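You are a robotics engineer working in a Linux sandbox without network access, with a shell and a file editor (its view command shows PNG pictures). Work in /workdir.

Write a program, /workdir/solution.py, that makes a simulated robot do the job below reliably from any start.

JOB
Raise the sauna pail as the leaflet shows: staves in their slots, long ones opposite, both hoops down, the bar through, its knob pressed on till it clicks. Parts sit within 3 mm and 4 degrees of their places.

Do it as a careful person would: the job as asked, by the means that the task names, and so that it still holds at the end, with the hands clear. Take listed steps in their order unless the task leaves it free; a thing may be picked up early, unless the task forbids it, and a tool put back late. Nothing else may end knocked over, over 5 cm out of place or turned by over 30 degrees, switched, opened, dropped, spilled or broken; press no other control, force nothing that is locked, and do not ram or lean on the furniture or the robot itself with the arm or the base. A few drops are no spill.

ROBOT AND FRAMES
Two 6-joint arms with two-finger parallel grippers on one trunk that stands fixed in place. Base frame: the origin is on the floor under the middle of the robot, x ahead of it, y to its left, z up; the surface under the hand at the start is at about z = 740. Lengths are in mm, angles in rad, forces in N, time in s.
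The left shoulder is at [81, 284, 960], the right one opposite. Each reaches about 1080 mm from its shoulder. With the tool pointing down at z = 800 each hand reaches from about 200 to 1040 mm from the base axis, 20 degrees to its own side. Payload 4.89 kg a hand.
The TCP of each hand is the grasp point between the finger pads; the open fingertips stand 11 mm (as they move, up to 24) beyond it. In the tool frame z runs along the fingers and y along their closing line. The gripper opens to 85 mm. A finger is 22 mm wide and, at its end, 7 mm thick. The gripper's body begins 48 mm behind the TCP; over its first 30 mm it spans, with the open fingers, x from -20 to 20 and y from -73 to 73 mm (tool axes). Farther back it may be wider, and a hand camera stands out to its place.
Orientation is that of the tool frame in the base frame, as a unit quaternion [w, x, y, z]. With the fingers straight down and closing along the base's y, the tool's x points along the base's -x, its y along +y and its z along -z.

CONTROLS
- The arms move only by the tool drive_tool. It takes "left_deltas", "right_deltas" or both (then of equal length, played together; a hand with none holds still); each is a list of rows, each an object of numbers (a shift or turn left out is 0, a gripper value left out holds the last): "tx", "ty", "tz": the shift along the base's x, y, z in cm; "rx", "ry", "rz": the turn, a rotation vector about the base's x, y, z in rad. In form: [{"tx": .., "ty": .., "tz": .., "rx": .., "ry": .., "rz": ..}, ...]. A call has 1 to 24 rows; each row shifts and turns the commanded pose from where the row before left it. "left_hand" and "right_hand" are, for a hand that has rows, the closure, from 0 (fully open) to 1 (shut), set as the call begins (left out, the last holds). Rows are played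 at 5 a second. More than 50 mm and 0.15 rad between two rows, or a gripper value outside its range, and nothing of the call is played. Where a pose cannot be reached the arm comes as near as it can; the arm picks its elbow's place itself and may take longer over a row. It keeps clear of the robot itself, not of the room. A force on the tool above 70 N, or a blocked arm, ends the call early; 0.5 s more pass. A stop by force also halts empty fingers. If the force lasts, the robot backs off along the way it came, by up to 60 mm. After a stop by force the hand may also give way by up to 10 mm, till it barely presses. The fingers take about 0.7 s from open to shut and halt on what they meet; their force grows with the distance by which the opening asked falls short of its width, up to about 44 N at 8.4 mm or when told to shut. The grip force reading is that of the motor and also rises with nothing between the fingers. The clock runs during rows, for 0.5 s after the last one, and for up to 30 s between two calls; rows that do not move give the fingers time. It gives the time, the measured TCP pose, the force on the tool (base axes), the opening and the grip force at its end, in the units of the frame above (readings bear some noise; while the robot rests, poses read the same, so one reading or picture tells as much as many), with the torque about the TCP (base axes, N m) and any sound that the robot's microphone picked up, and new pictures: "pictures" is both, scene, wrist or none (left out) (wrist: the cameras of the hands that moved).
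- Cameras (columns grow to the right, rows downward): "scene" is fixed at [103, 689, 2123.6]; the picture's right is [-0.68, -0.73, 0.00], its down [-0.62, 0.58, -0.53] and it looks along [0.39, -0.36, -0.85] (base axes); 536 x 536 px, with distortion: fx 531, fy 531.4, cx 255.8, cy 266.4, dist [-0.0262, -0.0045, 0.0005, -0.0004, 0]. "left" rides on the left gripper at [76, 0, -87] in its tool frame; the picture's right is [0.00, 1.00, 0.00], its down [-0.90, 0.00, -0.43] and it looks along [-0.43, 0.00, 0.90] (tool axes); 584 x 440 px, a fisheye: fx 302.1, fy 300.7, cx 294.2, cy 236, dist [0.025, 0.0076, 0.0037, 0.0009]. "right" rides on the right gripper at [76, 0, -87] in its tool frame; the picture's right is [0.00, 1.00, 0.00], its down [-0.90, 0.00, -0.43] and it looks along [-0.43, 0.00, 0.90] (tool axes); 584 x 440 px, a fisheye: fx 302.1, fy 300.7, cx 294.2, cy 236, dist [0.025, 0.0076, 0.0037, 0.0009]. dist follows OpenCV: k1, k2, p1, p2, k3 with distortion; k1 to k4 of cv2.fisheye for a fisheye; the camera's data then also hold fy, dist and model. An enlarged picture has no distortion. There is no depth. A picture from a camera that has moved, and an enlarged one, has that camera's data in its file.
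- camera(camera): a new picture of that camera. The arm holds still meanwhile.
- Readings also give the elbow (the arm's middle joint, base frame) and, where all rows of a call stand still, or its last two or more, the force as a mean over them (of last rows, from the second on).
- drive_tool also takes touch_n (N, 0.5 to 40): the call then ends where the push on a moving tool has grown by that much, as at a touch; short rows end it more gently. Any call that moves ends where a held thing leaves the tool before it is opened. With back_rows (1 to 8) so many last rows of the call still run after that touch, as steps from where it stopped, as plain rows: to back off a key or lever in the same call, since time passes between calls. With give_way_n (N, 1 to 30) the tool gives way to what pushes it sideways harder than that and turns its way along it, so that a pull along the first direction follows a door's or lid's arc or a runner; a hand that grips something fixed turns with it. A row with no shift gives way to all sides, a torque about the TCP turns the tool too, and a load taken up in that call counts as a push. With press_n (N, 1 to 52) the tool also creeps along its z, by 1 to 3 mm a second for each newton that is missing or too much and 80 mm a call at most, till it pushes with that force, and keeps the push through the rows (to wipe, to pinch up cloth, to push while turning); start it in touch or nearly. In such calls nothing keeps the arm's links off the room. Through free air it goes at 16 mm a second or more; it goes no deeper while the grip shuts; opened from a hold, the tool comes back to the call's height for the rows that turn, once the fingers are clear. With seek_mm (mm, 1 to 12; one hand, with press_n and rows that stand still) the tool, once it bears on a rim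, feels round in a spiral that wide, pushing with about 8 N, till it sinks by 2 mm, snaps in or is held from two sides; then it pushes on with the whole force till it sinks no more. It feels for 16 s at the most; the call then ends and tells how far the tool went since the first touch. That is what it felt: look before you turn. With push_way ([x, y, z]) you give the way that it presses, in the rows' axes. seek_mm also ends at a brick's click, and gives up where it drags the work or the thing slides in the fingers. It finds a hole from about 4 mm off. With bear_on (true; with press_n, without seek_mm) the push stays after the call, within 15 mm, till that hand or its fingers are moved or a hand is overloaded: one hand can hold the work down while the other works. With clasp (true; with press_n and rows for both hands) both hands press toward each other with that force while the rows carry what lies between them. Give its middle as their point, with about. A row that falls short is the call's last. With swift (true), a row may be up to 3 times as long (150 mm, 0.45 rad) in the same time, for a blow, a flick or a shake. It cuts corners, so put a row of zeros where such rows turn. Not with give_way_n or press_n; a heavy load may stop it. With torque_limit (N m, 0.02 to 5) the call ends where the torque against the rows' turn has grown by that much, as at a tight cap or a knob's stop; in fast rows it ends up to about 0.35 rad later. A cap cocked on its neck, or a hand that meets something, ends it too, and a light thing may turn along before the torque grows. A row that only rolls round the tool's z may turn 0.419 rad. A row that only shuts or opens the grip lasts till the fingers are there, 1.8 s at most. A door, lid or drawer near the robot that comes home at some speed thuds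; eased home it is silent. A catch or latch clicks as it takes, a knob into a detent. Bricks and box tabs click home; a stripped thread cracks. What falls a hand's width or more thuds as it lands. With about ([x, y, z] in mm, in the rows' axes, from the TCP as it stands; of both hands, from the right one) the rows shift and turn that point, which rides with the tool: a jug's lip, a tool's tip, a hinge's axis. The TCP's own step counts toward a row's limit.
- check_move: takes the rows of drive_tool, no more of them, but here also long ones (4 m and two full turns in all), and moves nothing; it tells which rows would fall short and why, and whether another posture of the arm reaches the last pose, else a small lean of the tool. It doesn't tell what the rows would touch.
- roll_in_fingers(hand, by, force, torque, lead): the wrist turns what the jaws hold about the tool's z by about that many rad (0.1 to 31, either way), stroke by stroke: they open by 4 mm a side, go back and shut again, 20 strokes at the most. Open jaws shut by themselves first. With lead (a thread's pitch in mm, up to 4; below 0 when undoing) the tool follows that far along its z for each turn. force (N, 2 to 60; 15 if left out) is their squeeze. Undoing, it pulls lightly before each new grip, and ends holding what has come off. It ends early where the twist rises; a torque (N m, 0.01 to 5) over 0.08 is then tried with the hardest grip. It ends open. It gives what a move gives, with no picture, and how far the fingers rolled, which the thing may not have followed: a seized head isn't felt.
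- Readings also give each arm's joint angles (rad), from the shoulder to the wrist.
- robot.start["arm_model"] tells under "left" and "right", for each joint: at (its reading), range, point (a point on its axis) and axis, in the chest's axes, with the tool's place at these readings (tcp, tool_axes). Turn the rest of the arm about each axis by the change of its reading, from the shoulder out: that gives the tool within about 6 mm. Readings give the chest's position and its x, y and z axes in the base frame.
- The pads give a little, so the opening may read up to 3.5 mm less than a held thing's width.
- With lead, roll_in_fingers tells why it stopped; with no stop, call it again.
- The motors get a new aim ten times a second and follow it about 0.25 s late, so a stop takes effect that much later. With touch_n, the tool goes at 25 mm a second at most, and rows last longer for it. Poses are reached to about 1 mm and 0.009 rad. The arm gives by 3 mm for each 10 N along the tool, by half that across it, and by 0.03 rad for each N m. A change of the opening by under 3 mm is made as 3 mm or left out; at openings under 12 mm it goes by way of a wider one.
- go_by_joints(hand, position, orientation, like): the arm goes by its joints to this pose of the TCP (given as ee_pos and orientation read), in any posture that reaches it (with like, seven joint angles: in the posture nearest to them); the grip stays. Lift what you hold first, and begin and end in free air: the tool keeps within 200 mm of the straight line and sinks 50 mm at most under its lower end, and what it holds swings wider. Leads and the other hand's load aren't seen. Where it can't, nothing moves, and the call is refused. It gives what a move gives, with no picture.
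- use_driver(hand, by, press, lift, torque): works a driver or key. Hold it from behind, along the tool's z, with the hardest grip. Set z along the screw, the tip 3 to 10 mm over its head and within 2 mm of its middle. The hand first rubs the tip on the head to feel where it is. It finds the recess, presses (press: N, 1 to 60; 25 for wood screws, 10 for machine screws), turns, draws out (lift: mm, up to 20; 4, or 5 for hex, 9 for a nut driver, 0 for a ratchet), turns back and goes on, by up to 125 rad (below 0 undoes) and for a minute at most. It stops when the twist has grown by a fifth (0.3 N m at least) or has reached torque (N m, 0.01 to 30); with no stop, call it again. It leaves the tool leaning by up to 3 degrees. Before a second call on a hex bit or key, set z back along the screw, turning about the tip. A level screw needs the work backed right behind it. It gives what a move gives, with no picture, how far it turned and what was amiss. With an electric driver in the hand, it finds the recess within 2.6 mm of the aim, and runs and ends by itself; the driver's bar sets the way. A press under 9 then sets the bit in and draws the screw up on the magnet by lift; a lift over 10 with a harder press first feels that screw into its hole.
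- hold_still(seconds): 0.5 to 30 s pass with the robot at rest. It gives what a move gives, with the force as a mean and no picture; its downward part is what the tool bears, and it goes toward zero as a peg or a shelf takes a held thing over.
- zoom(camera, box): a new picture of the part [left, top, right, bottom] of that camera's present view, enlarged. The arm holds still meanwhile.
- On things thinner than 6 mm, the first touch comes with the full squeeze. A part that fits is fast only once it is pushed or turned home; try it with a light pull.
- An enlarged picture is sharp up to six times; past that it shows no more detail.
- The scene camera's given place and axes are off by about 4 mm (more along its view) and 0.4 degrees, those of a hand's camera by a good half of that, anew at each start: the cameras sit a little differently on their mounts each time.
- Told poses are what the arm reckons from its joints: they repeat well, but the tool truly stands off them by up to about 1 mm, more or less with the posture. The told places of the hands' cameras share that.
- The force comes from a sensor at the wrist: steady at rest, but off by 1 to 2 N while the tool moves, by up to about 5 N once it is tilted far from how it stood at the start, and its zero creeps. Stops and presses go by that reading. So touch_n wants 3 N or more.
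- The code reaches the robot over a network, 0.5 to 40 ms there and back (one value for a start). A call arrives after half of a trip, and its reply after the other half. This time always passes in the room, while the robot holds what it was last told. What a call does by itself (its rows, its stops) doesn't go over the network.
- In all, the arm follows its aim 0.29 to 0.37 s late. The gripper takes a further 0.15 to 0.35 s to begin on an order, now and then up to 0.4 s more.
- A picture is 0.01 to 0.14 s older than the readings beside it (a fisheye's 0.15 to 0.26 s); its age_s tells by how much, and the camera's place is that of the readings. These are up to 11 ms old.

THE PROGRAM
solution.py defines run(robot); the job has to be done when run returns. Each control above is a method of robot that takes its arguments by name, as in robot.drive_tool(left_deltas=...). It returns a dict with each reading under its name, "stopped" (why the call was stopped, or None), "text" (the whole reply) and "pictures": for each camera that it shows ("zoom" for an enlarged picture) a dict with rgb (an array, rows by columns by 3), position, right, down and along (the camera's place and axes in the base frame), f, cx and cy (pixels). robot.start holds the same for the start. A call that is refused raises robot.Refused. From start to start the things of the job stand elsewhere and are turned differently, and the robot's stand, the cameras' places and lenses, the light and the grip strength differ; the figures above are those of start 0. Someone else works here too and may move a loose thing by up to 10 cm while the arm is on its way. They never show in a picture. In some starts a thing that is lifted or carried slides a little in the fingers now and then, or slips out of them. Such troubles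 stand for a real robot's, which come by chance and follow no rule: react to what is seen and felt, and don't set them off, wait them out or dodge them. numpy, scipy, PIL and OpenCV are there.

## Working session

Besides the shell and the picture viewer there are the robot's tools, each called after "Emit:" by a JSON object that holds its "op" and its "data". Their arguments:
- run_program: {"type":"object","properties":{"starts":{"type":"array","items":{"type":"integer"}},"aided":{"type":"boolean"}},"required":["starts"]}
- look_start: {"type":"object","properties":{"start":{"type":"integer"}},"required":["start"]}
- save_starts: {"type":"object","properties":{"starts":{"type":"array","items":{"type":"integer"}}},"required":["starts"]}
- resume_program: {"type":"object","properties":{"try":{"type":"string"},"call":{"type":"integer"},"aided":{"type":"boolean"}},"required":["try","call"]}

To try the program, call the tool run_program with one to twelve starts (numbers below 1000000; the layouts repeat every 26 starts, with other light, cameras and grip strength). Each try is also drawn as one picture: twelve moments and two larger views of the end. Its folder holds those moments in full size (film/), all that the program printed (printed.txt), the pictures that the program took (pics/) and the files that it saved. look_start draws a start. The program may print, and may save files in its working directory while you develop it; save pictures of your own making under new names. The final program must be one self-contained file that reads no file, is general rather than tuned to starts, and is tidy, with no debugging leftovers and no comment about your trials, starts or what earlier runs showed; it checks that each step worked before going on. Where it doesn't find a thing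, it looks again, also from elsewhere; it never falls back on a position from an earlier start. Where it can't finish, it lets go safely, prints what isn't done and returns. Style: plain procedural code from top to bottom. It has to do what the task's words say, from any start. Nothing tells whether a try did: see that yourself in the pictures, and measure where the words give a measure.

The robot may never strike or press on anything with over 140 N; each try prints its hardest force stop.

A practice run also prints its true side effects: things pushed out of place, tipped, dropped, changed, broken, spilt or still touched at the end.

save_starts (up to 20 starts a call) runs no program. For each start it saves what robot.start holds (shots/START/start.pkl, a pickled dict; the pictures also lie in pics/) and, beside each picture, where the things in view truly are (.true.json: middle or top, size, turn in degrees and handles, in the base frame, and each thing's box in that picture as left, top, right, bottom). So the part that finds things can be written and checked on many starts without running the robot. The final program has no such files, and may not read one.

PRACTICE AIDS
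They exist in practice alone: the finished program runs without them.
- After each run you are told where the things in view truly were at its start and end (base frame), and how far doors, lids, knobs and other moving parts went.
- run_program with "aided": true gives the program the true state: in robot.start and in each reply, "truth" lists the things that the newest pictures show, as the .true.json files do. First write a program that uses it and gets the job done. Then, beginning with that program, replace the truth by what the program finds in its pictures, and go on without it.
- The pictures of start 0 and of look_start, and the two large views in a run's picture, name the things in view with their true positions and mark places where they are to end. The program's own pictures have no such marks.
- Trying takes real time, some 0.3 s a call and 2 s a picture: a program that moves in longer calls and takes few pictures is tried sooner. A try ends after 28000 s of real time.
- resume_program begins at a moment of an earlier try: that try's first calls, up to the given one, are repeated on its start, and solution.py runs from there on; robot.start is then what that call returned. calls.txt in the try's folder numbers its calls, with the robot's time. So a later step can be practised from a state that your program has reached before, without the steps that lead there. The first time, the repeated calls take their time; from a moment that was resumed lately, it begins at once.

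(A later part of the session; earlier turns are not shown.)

Emit:
{"op": "run_program", "data": {"starts": [38,39,40,41,42,43,44,45,46,47,48,49]}}

```text
start 38: the program ran to its end; ended at 1333 s after 913 calls; force stops 0; side effects: none; picture: runs/020_start38/film.png
truly, at the start (base frame, mm): long stave middle [709.0, -587.0, 747.0], turned -139.0 degrees; short stave middle [642.0, -483.0, 747.0], turned -23.0 degrees; short stave middle [587.0, -599.0, 747.0], turned -108.0 degrees; short stave middle [946.0, -460.0, 747.0], turned 180.0 degrees; short stave middle [877.0, -430.0, 747.0], turned -172.0 degrees; short stave middle [590.0, -647.0, 747.0], turned -7.0 degrees; short stave middle [525.0, -480.0, 747.0], turned 14.0 degrees; short stave middle [888.0, -143.0, 747.0], turned -169.0 degrees; long stave middle [857.0, 379.0, 747.0], turned -139.0 degrees; short stave middle [679.0, 341.0, 756.0], turned -37.0 degrees; short stave middle [964.0, 220.0, 747.0], turned -131.0 degrees; short stave middle [765.0, 36.0, 747.0], turned 82.0 degrees; short stave middle [891.0, 49.0, 747.0], turned -17.0 degrees; short stave middle [775.0, 407.0, 747.0], turned -81.0 degrees; short stave middle [658.0, 379.0, 747.0], turned 143.0 degrees; short stave middle [970.0, 337.0, 747.0], turned -97.0 degrees
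truly, at the end (base frame, mm): long stave middle [710.0, -16.0, 845.0], turned 90.0 degrees; short stave middle [794.0, -100.0, 810.0], turned 0.0 degrees; short stave middle [633.0, -132.0, 810.0], turned -158.0 degrees; short stave middle [651.0, -41.0, 810.0], turned 135.0 degrees; short stave middle [633.0, -68.0, 810.0], turned 157.0 degrees; short stave middle [626.0, -100.0, 810.0], turned 180.0 degrees; short stave middle [651.0, -159.0, 810.0], turned -135.0 degrees; short stave middle [743.0, -23.0, 810.0], turned 68.0 degrees; long stave middle [710.0, -184.0, 846.0], turned -89.0 degrees; short stave middle [742.0, -178.0, 810.0], turned -67.0 degrees; short stave middle [678.0, -23.0, 810.0], turned 112.0 degrees; short stave middle [769.0, -41.0, 810.0], turned 45.0 degrees; short stave middle [788.0, -68.0, 810.0], turned 22.0 degrees; short stave middle [770.0, -159.0, 810.0], turned -45.0 degrees; short stave middle [788.0, -132.0, 810.0], turned -23.0 degrees; short stave middle [678.0, -178.0, 810.0], turned -111.0 degrees
The pail is raised.

start 39: the program ran to its end; ended at 1405 s after 983 calls; force stops 0; side effects: none; picture: runs/020_start39/film.png
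truly, at the start (base frame, mm): long stave middle [940.0, -245.0, 747.0], turned -14.0 degrees; short stave middle [701.0, -469.0, 747.0], turned -66.0 degrees; short stave middle [870.0, -44.0, 753.0], turned -88.0 degrees; short stave middle [861.0, -451.0, 747.0], turned 160.0 degrees; short stave middle [904.0, -130.0, 763.0], turned 0.0 degrees; short stave middle [721.0, -414.0, 747.0], turned 85.0 degrees; short stave middle [556.0, -77.0, 747.0], turned -82.0 degrees; short stave middle [907.0, 53.0, 747.0], turned -14.0 degrees; long stave middle [848.0, 275.0, 768.0], turned -17.0 degrees; short stave middle [708.0, 486.0, 747.0], turned -128.0 degrees; short stave middle [712.0, 285.0, 747.0], turned 80.0 degrees; short stave middle [622.0, 225.0, 747.0], turned -123.0 degrees; short stave middle [738.0, 558.0, 747.0], turned 83.0 degrees; short stave middle [901.0, 179.0, 747.0], turned 177.0 degrees; short stave middle [943.0, 413.0, 747.0], turned 33.0 degrees; short stave middle [731.0, 216.0, 747.0], turned -15.0 degrees
truly, at the end (base frame, mm): long stave middle [760.0, 133.0, 845.0], turned 90.0 degrees; short stave middle [701.0, 109.0, 810.0], turned 135.0 degrees; short stave middle [792.0, 127.0, 810.0], turned 68.0 degrees; short stave middle [728.0, -28.0, 810.0], turned -112.0 degrees; short stave middle [819.0, 109.0, 810.0], turned 45.0 degrees; short stave middle [701.0, -10.0, 810.0], turned -135.0 degrees; short stave middle [844.0, 50.0, 810.0], turned 0.0 degrees; short stave middle [819.0, -10.0, 810.0], turned -45.0 degrees; long stave middle [760.0, -32.0, 846.0], turned -90.0 degrees; short stave middle [683.0, 17.0, 810.0], turned -157.0 degrees; short stave middle [838.0, 17.0, 810.0], turned -23.0 degrees; short stave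 middle [838.0, 82.0, 810.0], turned 23.0 degrees; short stave middle [682.0, 81.0, 810.0], turned 157.0 degrees; short stave middle [792.0, -28.0, 811.0], turned -67.0 degrees; short stave middle [676.0, 49.0, 810.0], turned 180.0 degrees; short stave middle [728.0, 127.0, 810.0], turned 113.0 degrees
Stopped, as the knob can't be taken where it is. Not done: knob, whole pail.

start 40: the program ran to its end; ended at 1363 s after 922 calls; force stops 0; side effects: none; picture: runs/020_start40/film.png
truly, at the start (base frame, mm): long stave middle [840.0, -52.0, 755.0], turned -141.0 degrees; short stave middle [661.0, -396.0, 747.0], turned 6.0 degrees; short stave middle [642.0, -508.0, 747.0], turned -170.0 degrees; short stave middle [859.0, 14.0, 747.0], turned 38.0 degrees; short stave middle [952.0, -433.0, 747.0], turned -119.0 degrees; short stave middle [928.0, -3.0, 747.0], turned -97.0 degrees; short stave middle [878.0, -199.0, 747.0], turned -156.0 degrees; short stave middle [889.0, -388.0, 747.0], turned 175.0 degrees; long stave middle [901.0, 444.0, 747.0], turned 110.0 degrees; short stave middle [908.0, 358.0, 747.0], turned -144.0 degrees; short stave middle [648.0, 209.0, 766.0], turned 165.0 degrees; short stave middle [862.0, 75.0, 747.0], turned -140.0 degrees; short stave middle [638.0, 447.0, 758.0], turned -48.0 degrees; short stave middle [915.0, 280.0, 747.0], turned 159.0 degrees; short stave middle [738.0, 439.0, 801.0], turned 38.0 degrees; short stave middle [616.0, 462.0, 747.0], turned 131.0 degrees
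truly, at the end (base frame, mm): long stave middle [711.0, 84.0, 845.0], turned 90.0 degrees; short stave middle [788.0, 31.0, 810.0], turned 22.0 degrees; short stave middle [678.0, 77.0, 810.0], turned 112.0 degrees; short stave middle [769.0, -60.0, 810.0], turned -45.0 degrees; short stave middle [794.0, -1.0, 810.0], turned -1.0 degrees; short stave middle [632.0, -32.0, 810.0], turned -158.0 degrees; short stave middle [770.0, 59.0, 810.0], turned 44.0 degrees; short stave middle [651.0, 59.0, 810.0], turned 135.0 degrees; long stave middle [709.0, -84.0, 845.0], turned -90.0 degrees; short stave middle [677.0, -77.0, 810.0], turned -113.0 degrees; short stave middle [743.0, 77.0, 810.0], turned 67.0 degrees; short stave middle [741.0, -78.0, 810.0], turned -68.0 degrees; short stave middle [787.0, -33.0, 810.0], turned -23.0 degrees; short stave middle [633.0, 32.0, 810.0], turned 157.0 degrees; short stave middle [650.0, -59.0, 810.0], turned -135.0 degrees; short stave middle [626.0, 0.0, 810.0], turned 179.0 degrees
The pail is raised.

start 41: the program ran to its end; ended at 1653 s after 1092 calls; force stops 0; side effects: none; picture: runs/020_start41/film.png
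truly, at the start (base frame, mm): long stave middle [658.0, -376.0, 765.0], turned -173.0 degrees; short stave middle [906.0, -152.0, 747.0], turned -138.0 degrees; short stave middle [665.0, -420.0, 748.0], turned -98.0 degrees; short stave middle [936.0, -291.0, 747.0], turned -164.0 degrees; short stave middle [952.0, -433.0, 747.0], turned 169.0 degrees; short stave middle [898.0, -550.0, 755.0], turned 140.0 degrees; short stave middle [629.0, -418.0, 763.0], turned -150.0 degrees; short stave middle [936.0, -574.0, 747.0], turned -39.0 degrees; long stave middle [982.0, 362.0, 747.0], turned 144.0 degrees; short stave middle [959.0, 237.0, 756.0], turned -162.0 degrees; short stave middle [933.0, 60.0, 747.0], turned -171.0 degrees; short stave middle [630.0, 407.0, 747.0], turned 57.0 degrees; short stave middle [821.0, 87.0, 747.0], turned -93.0 degrees; short stave middle [834.0, 387.0, 801.0], turned 53.0 degrees; short stave middle [757.0, 450.0, 747.0], turned -169.0 degrees; short stave middle [805.0, 141.0, 808.0], turned 180.0 degrees
truly, at the end (base frame, mm): long stave middle [759.0, 32.0, 846.0], turned 90.0 degrees; short stave middle [791.0, 26.0, 810.0], turned 68.0 degrees; short stave middle [728.0, -129.0, 810.0], turned -112.0 degrees; short stave middle [700.0, 8.0, 810.0], turned 135.0 degrees; short stave middle [676.0, -52.0, 810.0], turned 180.0 degrees; short stave middle [843.0, -51.0, 810.0], turned 1.0 degrees; short stave middle [682.0, -20.0, 810.0], turned 157.0 degrees; short stave middle [727.0, 26.0, 810.0], turned 113.0 degrees; long stave middle [760.0, -134.0, 846.0], turned -90.0 degrees; short stave middle [837.0, -83.0, 810.0], turned -22.0 degrees; short stave middle [819.0, 8.0, 810.0], turned 45.0 degrees; short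 stave middle [792.0, -129.0, 810.0], turned -68.0 degrees; short stave middle [819.0, -111.0, 810.0], turned -45.0 degrees; short stave middle [682.0, -84.0, 810.0], turned -157.0 degrees; short stave middle [700.0, -111.0, 810.0], turned -134.0 degrees; short stave middle [837.0, -19.0, 810.0], turned 23.0 degrees
The pail is raised.

start 42: the program ran to its end; ended at 1473 s after 976 calls; force stops 0; side effects: none; picture: runs/020_start42/film.png
truly, at the start (base frame, mm): long stave middle [960.0, -259.0, 753.0], turned 119.0 degrees; short stave middle [994.0, -303.0, 747.0], turned -23.0 degrees; short stave middle [772.0, -138.0, 747.0], turned 98.0 degrees; short stave middle [854.0, -34.0, 747.0], turned -49.0 degrees; short stave middle [636.0, -459.0, 747.0], turned -155.0 degrees; short stave middle [551.0, -486.0, 747.0], turned 43.0 degrees; short stave middle [704.0, -223.0, 747.0], turned -11.0 degrees; short stave middle [516.0, -508.0, 756.0], turned -137.0 degrees; long stave middle [877.0, 278.0, 747.0], turned 50.0 degrees; short stave middle [684.0, 397.0, 747.0], turned 159.0 degrees; short stave middle [755.0, 512.0, 747.0], turned -72.0 degrees; short stave middle [832.0, 63.0, 747.0], turned -111.0 degrees; short stave middle [927.0, 445.0, 747.0], turned -142.0 degrees; short stave middle [773.0, 173.0, 769.0], turned -67.0 degrees; short stave middle [489.0, 36.0, 747.0], turned 8.0 degrees; short stave middle [606.0, 421.0, 747.0], turned 173.0 degrees
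truly, at the end (base frame, mm): long stave middle [710.0, 84.0, 845.0], turned 90.0 degrees; short stave middle [633.0, 32.0, 810.0], turned 157.0 degrees; short stave middle [769.0, -60.0, 810.0], turned -46.0 degrees; short stave middle [788.0, 31.0, 810.0], turned 23.0 degrees; short stave middle [678.0, 77.0, 810.0], turned 112.0 degrees; short stave middle [651.0, -60.0, 810.0], turned -134.0 degrees; short stave middle [632.0, -33.0, 810.0], turned -156.0 degrees; short stave middle [651.0, 59.0, 810.0], turned 134.0 degrees; long stave middle [710.0, -84.0, 845.0], turned -90.0 degrees; short stave middle [678.0, -78.0, 810.0], turned -113.0 degrees; short stave middle [742.0, -78.0, 810.0], turned -68.0 degrees; short stave middle [742.0, 77.0, 810.0], turned 68.0 degrees; short stave middle [794.0, -1.0, 810.0], turned 0.0 degrees; short stave middle [769.0, 59.0, 810.0], turned 45.0 degrees; short stave middle [626.0, 0.0, 810.0], turned 180.0 degrees; short stave middle [787.0, -33.0, 810.0], turned -23.0 degrees
The pail is raised.

start 43: the program ran to its end; ended at 2343 s after 1686 calls; force stops 0; side effects: none; picture: runs/020_start43/film.png
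truly, at the start (base frame, mm): long stave middle [766.0, -537.0, 747.0], turned -45.0 degrees; short stave middle [663.0, -507.0, 747.0], turned -93.0 degrees; short stave middle [867.0, -89.0, 747.0], turned -37.0 degrees; short stave middle [505.0, -221.0, 747.0], turned -60.0 degrees; short stave middle [705.0, -393.0, 747.0], turned -93.0 degrees; short stave middle [651.0, -210.0, 756.0], turned 62.0 degrees; short stave middle [877.0, -399.0, 747.0], turned 21.0 degrees; short stave middle [612.0, -429.0, 747.0], turned 107.0 degrees; long stave middle [881.0, 392.0, 756.0], turned -78.0 degrees; short stave middle [911.0, 226.0, 747.0], turned -121.0 degrees; short stave middle [962.0, 449.0, 747.0], turned 12.0 degrees; short stave middle [530.0, 336.0, 747.0], turned 30.0 degrees; short stave middle [842.0, 442.0, 747.0], turned 102.0 degrees; short stave middle [864.0, 278.0, 747.0], turned 4.0 degrees; short stave middle [698.0, 120.0, 749.0], turned -90.0 degrees; short stave middle [692.0, 363.0, 747.0], turned 178.0 degrees
truly, at the end (base frame, mm): long stave middle [710.0, 34.0, 845.0], turned 90.0 degrees; short stave middle [789.0, -82.0, 810.0], turned -22.0 degrees; short stave middle [742.0, 27.0, 810.0], turned 68.0 degrees; short stave middle [771.0, -110.0, 810.0], turned -44.0 degrees; short stave middle [679.0, -129.0, 810.0], turned -112.0 degrees; short stave middle [788.0, -18.0, 810.0], turned 23.0 degrees; short stave middle [795.0, -50.0, 810.0], turned 1.0 degrees; short stave middle [651.0, 9.0, 810.0], turned 135.0 degrees; long stave middle [711.0, -135.0, 845.0], turned -90.0 degrees; short stave middle [652.0, -111.0, 810.0], turned -134.0 degrees; short stave middle [678.0, 27.0, 810.0], turned 113.0 degrees; short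 stave middle [744.0, -128.0, 810.0], turned -67.0 degrees; short stave middle [463.0, -17.0, 747.0], turned 150.0 degrees; short stave middle [634.0, -83.0, 810.0], turned -157.0 degrees; short stave middle [769.0, 9.0, 810.0], turned 46.0 degrees; short stave middle [633.0, -19.0, 810.0], turned 158.0 degrees
Stopped, as no short stave was found that can be taken. Not done: 1 staves, wide hoop, narrow hoop, bar, knob, whole pail.

start 44: the program ran to its end; ended at 1547 s after 1077 calls; force stops 0; side effects: none; picture: runs/020_start44/film.png
truly, at the start (base frame, mm): long stave middle [661.0, -422.0, 747.0], turned -179.0 degrees; short stave middle [906.0, -365.0, 747.0], turned 13.0 degrees; short stave middle [579.0, -419.0, 747.0], turned 173.0 degrees; short stave middle [863.0, -33.0, 747.0], turned -41.0 degrees; short stave middle [896.0, -234.0, 747.0], turned -82.0 degrees; short stave middle [517.0, -433.0, 747.0], turned 162.0 degrees; short stave middle [857.0, -99.0, 747.0], turned -50.0 degrees; short stave middle [888.0, -429.0, 753.0], turned -167.0 degrees; long stave middle [728.0, 549.0, 747.0], turned -69.0 degrees; short stave middle [708.0, 497.0, 747.0], turned -154.0 degrees; short stave middle [858.0, 23.0, 756.0], turned -48.0 degrees; short stave middle [610.0, 135.0, 747.0], turned -151.0 degrees; short stave middle [656.0, 162.0, 747.0], turned 15.0 degrees; short stave middle [812.0, 181.0, 769.0], turned -25.0 degrees; short stave middle [919.0, 397.0, 747.0], turned -38.0 degrees; short stave middle [942.0, 326.0, 747.0], turned -8.0 degrees
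truly, at the end (base frame, mm): long stave middle [711.0, 83.0, 845.0], turned 90.0 degrees; short stave middle [633.0, -32.0, 810.0], turned -158.0 degrees; short stave middle [678.0, -77.0, 810.0], turned -112.0 degrees; short stave middle [742.0, -78.0, 810.0], turned -67.0 degrees; short stave middle [633.0, 32.0, 810.0], turned 157.0 degrees; short stave middle [651.0, -59.0, 810.0], turned -136.0 degrees; short stave middle [788.0, 32.0, 810.0], turned 22.0 degrees; short stave middle [627.0, 0.0, 810.0], turned 180.0 degrees; long stave middle [710.0, -84.0, 845.0], turned -90.0 degrees; short stave middle [788.0, -33.0, 810.0], turned -23.0 degrees; short stave middle [743.0, 77.0, 810.0], turned 67.0 degrees; short stave middle [770.0, 59.0, 810.0], turned 44.0 degrees; short stave middle [794.0, 0.0, 810.0], turned 0.0 degrees; short stave middle [770.0, -60.0, 810.0], turned -45.0 degrees; short stave middle [652.0, 59.0, 810.0], turned 135.0 degrees; short stave middle [679.0, 77.0, 810.0], turned 112.0 degrees
The pail is raised.

start 45: the program ran to its end; ended at 1359 s after 919 calls; force stops 0; side effects: none; picture: runs/020_start45/film.png
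truly, at the start (base frame, mm): long stave middle [932.0, -402.0, 747.0], turned 153.0 degrees; short stave middle [856.0, -104.0, 752.0], turned 180.0 degrees; short stave middle [893.0, -492.0, 760.0], turned 167.0 degrees; short stave middle [874.0, -217.0, 747.0], turned -170.0 degrees; short stave middle [639.0, -530.0, 747.0], turned -69.0 degrees; short stave middle [869.0, -449.0, 747.0], turned -175.0 degrees; short stave middle [806.0, -595.0, 747.0], turned -112.0 degrees; short stave middle [735.0, -237.0, 747.0], turned -72.0 degrees; long stave middle [669.0, 338.0, 747.0], turned -57.0 degrees; short stave middle [615.0, 54.0, 747.0], turned -108.0 degrees; short stave middle [920.0, 390.0, 754.0], turned 20.0 degrees; short stave middle [622.0, 140.0, 764.0], turned -73.0 degrees; short stave middle [804.0, 6.0, 759.0], turned 51.0 degrees; short stave middle [847.0, 371.0, 747.0], turned 122.0 degrees; short stave middle [673.0, 427.0, 747.0], turned -118.0 degrees; short stave middle [702.0, 81.0, 747.0], turned 171.0 degrees
truly, at the end (base frame, mm): long stave middle [711.0, -184.0, 845.0], turned -90.0 degrees; short stave middle [742.0, -23.0, 810.0], turned 68.0 degrees; short stave middle [650.0, -41.0, 810.0], turned 135.0 degrees; short stave middle [769.0, -41.0, 810.0], turned 46.0 degrees; short stave middle [794.0, -100.0, 810.0], turned 1.0 degrees; short stave middle [633.0, -133.0, 810.0], turned -156.0 degrees; short stave middle [678.0, -178.0, 810.0], turned -112.0 degrees; short stave middle [788.0, -68.0, 810.0], turned 24.0 degrees; long stave middle [710.0, -17.0, 845.0], turned 90.0 degrees; short stave middle [743.0, -178.0, 810.0], turned -67.0 degrees; short stave middle [626.0, -101.0, 810.0], turned -180.0 degrees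; short stave middle [770.0, -160.0, 810.0], turned -46.0 degrees; short stave middle [632.0, -69.0, 810.0], turned 157.0 degrees; short stave middle [651.0, -160.0, 810.0], turned -134.0 degrees; short stave middle [678.0, -23.0, 810.0], turned 113.0 degrees; short stave middle [788.0, -132.0, 810.0], turned -23.0 degrees
The pail is raised.

start 46: the program ran to its end; ended at 1493 s after 976 calls; force stops 0; side effects: none; picture: runs/020_start46/film.png
truly, at the start (base frame, mm): long stave middle [800.0, -629.0, 747.0], turned 156.0 degrees; short stave middle [873.0, -365.0, 747.0], turned -154.0 degrees; short stave middle [955.0, -491.0, 747.0], turned -63.0 degrees; short stave middle [912.0, -440.0, 749.0], turned -93.0 degrees; short stave middle [616.0, -518.0, 747.0], turned 129.0 degrees; short stave middle [655.0, -540.0, 747.0], turned 121.0 degrees; short stave middle [556.0, -650.0, 747.0], turned 82.0 degrees; short stave middle [869.0, -58.0, 747.0], turned -152.0 degrees; long stave middle [997.0, 261.0, 747.0], turned 7.0 degrees; short stave middle [919.0, 117.0, 747.0], turned -145.0 degrees; short stave middle [846.0, -124.0, 756.0], turned -173.0 degrees; short stave middle [624.0, 37.0, 747.0], turned 124.0 degrees; short stave middle [877.0, 308.0, 747.0], turned -110.0 degrees; short stave middle [817.0, -8.0, 756.0], turned 113.0 degrees; short stave middle [945.0, 217.0, 747.0], turned -178.0 degrees; short stave middle [993.0, 151.0, 747.0], turned 113.0 degrees
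truly, at the end (base frame, mm): long stave middle [710.0, -66.0, 845.0], turned 90.0 degrees; short stave middle [626.0, -150.0, 810.0], turned 180.0 degrees; short stave middle [794.0, -150.0, 810.0], turned 0.0 degrees; short stave middle [678.0, -73.0, 810.0], turned 113.0 degrees; short stave middle [633.0, -182.0, 810.0], turned -157.0 degrees; short stave middle [651.0, -210.0, 810.0], turned -135.0 degrees; short stave middle [651.0, -91.0, 810.0], turned 135.0 degrees; short stave middle [742.0, -73.0, 810.0], turned 68.0 degrees; long stave middle [710.0, -234.0, 846.0], turned -90.0 degrees; short stave middle [678.0, -228.0, 810.0], turned -112.0 degrees; short stave middle [769.0, -91.0, 811.0], turned 46.0 degrees; short stave middle [742.0, -228.0, 810.0], turned -68.0 degrees; short stave middle [788.0, -118.0, 810.0], turned 23.0 degrees; short stave middle [769.0, -210.0, 810.0], turned -46.0 degrees; short stave middle [788.0, -182.0, 810.0], turned -23.0 degrees; short stave middle [633.0, -118.0, 810.0], turned 157.0 degrees
The pail is raised.

start 47: the program ran to its end; ended at 1418 s after 962 calls; force stops 0; side effects: none; picture: runs/020_start47/film.png
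truly, at the start (base frame, mm): long stave middle [539.0, -428.0, 747.0], turned 40.0 degrees; short stave middle [716.0, -214.0, 751.0], turned 58.0 degrees; short stave middle [888.0, -514.0, 747.0], turned 116.0 degrees; short stave middle [866.0, -44.0, 747.0], turned -145.0 degrees; short stave middle [657.0, -447.0, 747.0], turned -179.0 degrees; short stave middle [552.0, -490.0, 747.0], turned 47.0 degrees; short stave middle [713.0, -445.0, 747.0], turned 1.0 degrees; short stave middle [869.0, -269.0, 747.0], turned 165.0 degrees; long stave middle [889.0, 394.0, 747.0], turned -95.0 degrees; short stave middle [658.0, 171.0, 747.0], turned -59.0 degrees; short stave middle [862.0, 71.0, 747.0], turned -169.0 degrees; short stave middle [793.0, 128.0, 769.0], turned -176.0 degrees; short stave middle [887.0, 208.0, 747.0], turned -43.0 degrees; short stave middle [903.0, 318.0, 747.0], turned 58.0 degrees; short stave middle [964.0, 199.0, 747.0], turned 10.0 degrees; short stave middle [588.0, 71.0, 747.0], turned -109.0 degrees
truly, at the end (base frame, mm): long stave middle [710.0, -134.0, 846.0], turned -90.0 degrees; short stave middle [788.0, -83.0, 810.0], turned -24.0 degrees; short stave middle [678.0, -128.0, 810.0], turned -112.0 degrees; short stave middle [743.0, 26.0, 810.0], turned 67.0 degrees; short stave middle [651.0, -110.0, 810.0], turned -134.0 degrees; short stave middle [651.0, 8.0, 810.0], turned 135.0 degrees; short stave middle [626.0, -51.0, 810.0], turned -180.0 degrees; short stave middle [633.0, -83.0, 810.0], turned -157.0 degrees; long stave middle [710.0, 33.0, 845.0], turned 90.0 degrees; short stave middle [770.0, -110.0, 810.0], turned -46.0 degrees; short stave middle [770.0, 8.0, 810.0], turned 45.0 degrees; short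 stave middle [788.0, -19.0, 810.0], turned 23.0 degrees; short stave middle [678.0, 26.0, 810.0], turned 113.0 degrees; short stave middle [794.0, -51.0, 810.0], turned 0.0 degrees; short stave middle [633.0, -19.0, 810.0], turned 157.0 degrees; short stave middle [742.0, -128.0, 810.0], turned -68.0 degrees
The pail is raised.

start 48: the program ran to its end; ended at 1456 s after 975 calls; force stops 0; side effects: none; picture: runs/020_start48/film.png
truly, at the start (base frame, mm): long stave middle [604.0, -521.0, 758.0], turned 93.0 degrees; short stave middle [625.0, -549.0, 748.0], turned -87.0 degrees; short stave middle [956.0, -412.0, 747.0], turned -17.0 degrees; short stave middle [852.0, -216.0, 747.0], turned -132.0 degrees; short stave middle [764.0, -615.0, 747.0], turned 142.0 degrees; short stave middle [484.0, -486.0, 747.0], turned 64.0 degrees; short stave middle [812.0, -18.0, 758.0], turned -55.0 degrees; short stave middle [480.0, -198.0, 747.0], turned 69.0 degrees; long stave middle [854.0, 293.0, 747.0], turned 36.0 degrees; short stave middle [670.0, 336.0, 747.0], turned 177.0 degrees; short stave middle [715.0, 69.0, 770.0], turned 97.0 degrees; short stave middle [877.0, -97.0, 747.0], turned -21.0 degrees; short stave middle [732.0, 395.0, 747.0], turned -140.0 degrees; short stave middle [820.0, 19.0, 747.0], turned 125.0 degrees; short stave middle [872.0, 145.0, 747.0], turned -24.0 degrees; short stave middle [712.0, -236.0, 747.0], turned -91.0 degrees
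truly, at the end (base frame, mm): long stave middle [710.0, -185.0, 845.0], turned -90.0 degrees; short stave middle [626.0, -101.0, 810.0], turned 180.0 degrees; short stave middle [651.0, -160.0, 810.0], turned -135.0 degrees; short stave middle [769.0, -41.0, 810.0], turned 46.0 degrees; short stave middle [794.0, -100.0, 810.0], turned -1.0 degrees; short stave middle [678.0, -23.0, 810.0], turned 112.0 degrees; short stave middle [678.0, -178.0, 810.0], turned -112.0 degrees; short stave middle [788.0, -132.0, 810.0], turned -22.0 degrees; long stave middle [710.0, -17.0, 845.0], turned 90.0 degrees; short stave middle [633.0, -69.0, 810.0], turned 157.0 degrees; short stave middle [769.0, -160.0, 810.0], turned -45.0 degrees; short stave middle [742.0, -23.0, 810.0], turned 68.0 degrees; short stave middle [651.0, -41.0, 810.0], turned 135.0 degrees; short stave middle [742.0, -178.0, 810.0], turned -67.0 degrees; short stave middle [633.0, -133.0, 810.0], turned -157.0 degrees; short stave middle [787.0, -68.0, 810.0], turned 23.0 degrees
The pail is raised.

start 49: the program ran to its end; ended at 3967 s after 3000 calls; force stops 0; side effects: none; picture: runs/020_start49/film.png
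truly, at the start (base frame, mm): long stave middle [934.0, -349.0, 753.0], turned 114.0 degrees; short stave middle [980.0, -481.0, 748.0], turned -42.0 degrees; short stave middle [621.0, -492.0, 747.0], turned -103.0 degrees; short stave middle [612.0, -219.0, 747.0], turned 95.0 degrees; short stave middle [789.0, -603.0, 747.0], turned -56.0 degrees; short stave middle [908.0, -465.0, 762.0], turned 0.0 degrees; short stave middle [642.0, -636.0, 747.0], turned -151.0 degrees; short stave middle [761.0, -237.0, 751.0], turned 82.0 degrees; long stave middle [945.0, 380.0, 751.0], turned -69.0 degrees; short stave middle [894.0, -98.0, 747.0], turned -180.0 degrees; short stave middle [1080.0, 258.0, 758.0], turned 79.0 degrees; short stave middle [827.0, 408.0, 747.0], turned 17.0 degrees; short stave middle [1048.0, 294.0, 747.0], turned 71.0 degrees; short stave middle [625.0, 352.0, 747.0], turned 21.0 degrees; short stave middle [850.0, 13.0, 747.0], turned -112.0 degrees; short stave middle [938.0, 153.0, 747.0], turned -23.0 degrees
truly, at the end (base frame, mm): long stave middle [760.0, -184.0, 845.0], turned -90.0 degrees; short stave middle [683.0, -132.0, 810.0], turned -157.0 degrees; short stave middle [838.0, -68.0, 810.0], turned 23.0 degrees; short stave middle [792.0, -23.0, 810.0], turned 68.0 degrees; short stave middle [700.0, -41.0, 810.0], turned 134.0 degrees; short stave middle [838.0, -132.0, 810.0], turned -22.0 degrees; short stave middle [844.0, -100.0, 810.0], turned 0.0 degrees; short stave middle [819.0, -40.0, 810.0], turned 45.0 degrees; long stave middle [760.0, -16.0, 845.0], turned 90.0 degrees; short stave middle [792.0, -178.0, 810.0], turned -68.0 degrees; short stave middle [682.0, -69.0, 810.0], turned 158.0 degrees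; short stave middle [820.0, -160.0, 810.0], turned -45.0 degrees; short stave middle [728.0, -178.0, 810.0], turned -112.0 degrees; short stave middle [701.0, -160.0, 810.0], turned -135.0 degrees; short stave middle [728.0, -23.0, 810.0], turned 113.0 degrees; short stave middle [938.0, 153.0, 747.0], turned -23.0 degrees
Stopped, as no short stave was found that can be taken. Not done: 1 staves, wide hoop, narrow hoop, bar, knob, whole pail.
```

```bash
cd /workdir; ls dev; wc -l dev/p*.py solution.py; ls runs | tail -15
```

```text
base.py
build.sh
e1.py
e2.py
e3.py
e4.py
e5.py
e6.py
e7.py
e8.py
e9.json
e9.py
ed.py
env.py
kin.py
lg.sh
load.py
mont.py
mv0.py
p0_head.py
p10_run.py
p1_kin.py
p2_move.py
p3_cam.py
p4_fit.py
p5_find.py
p6_things.py
p7_plan.py
p8_stave.py
p9_rest.py
p_dev.py
picks.py
resume_head.py
seats.py
st.py
sv.py
t_base.py
t_find.py
t_hand.py
t_pick.py
t_survey.py
t_things.py
vis.py
   106 dev/p0_head.py
    53 dev/p10_run.py
   189 dev/p1_kin.py
   158 dev/p2_move.py
   116 dev/p3_cam.py
   127 dev/p4_fit.py
   388 dev/p5_find.py
   202 dev/p6_things.py
   285 dev/p7_plan.py
   630 dev/p8_stave.py
   499 dev/p9_rest.py
    16 dev/p_dev.py
    21 dev/picks.py
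  2769 solution.py
  5559 total
018_start36
018_start37
019_start37
020_start38
020_start39
020_start40
020_start41
020_start42
020_start43
020_start44
020_start45
020_start46
020_start47
020_start48
020_start49
```

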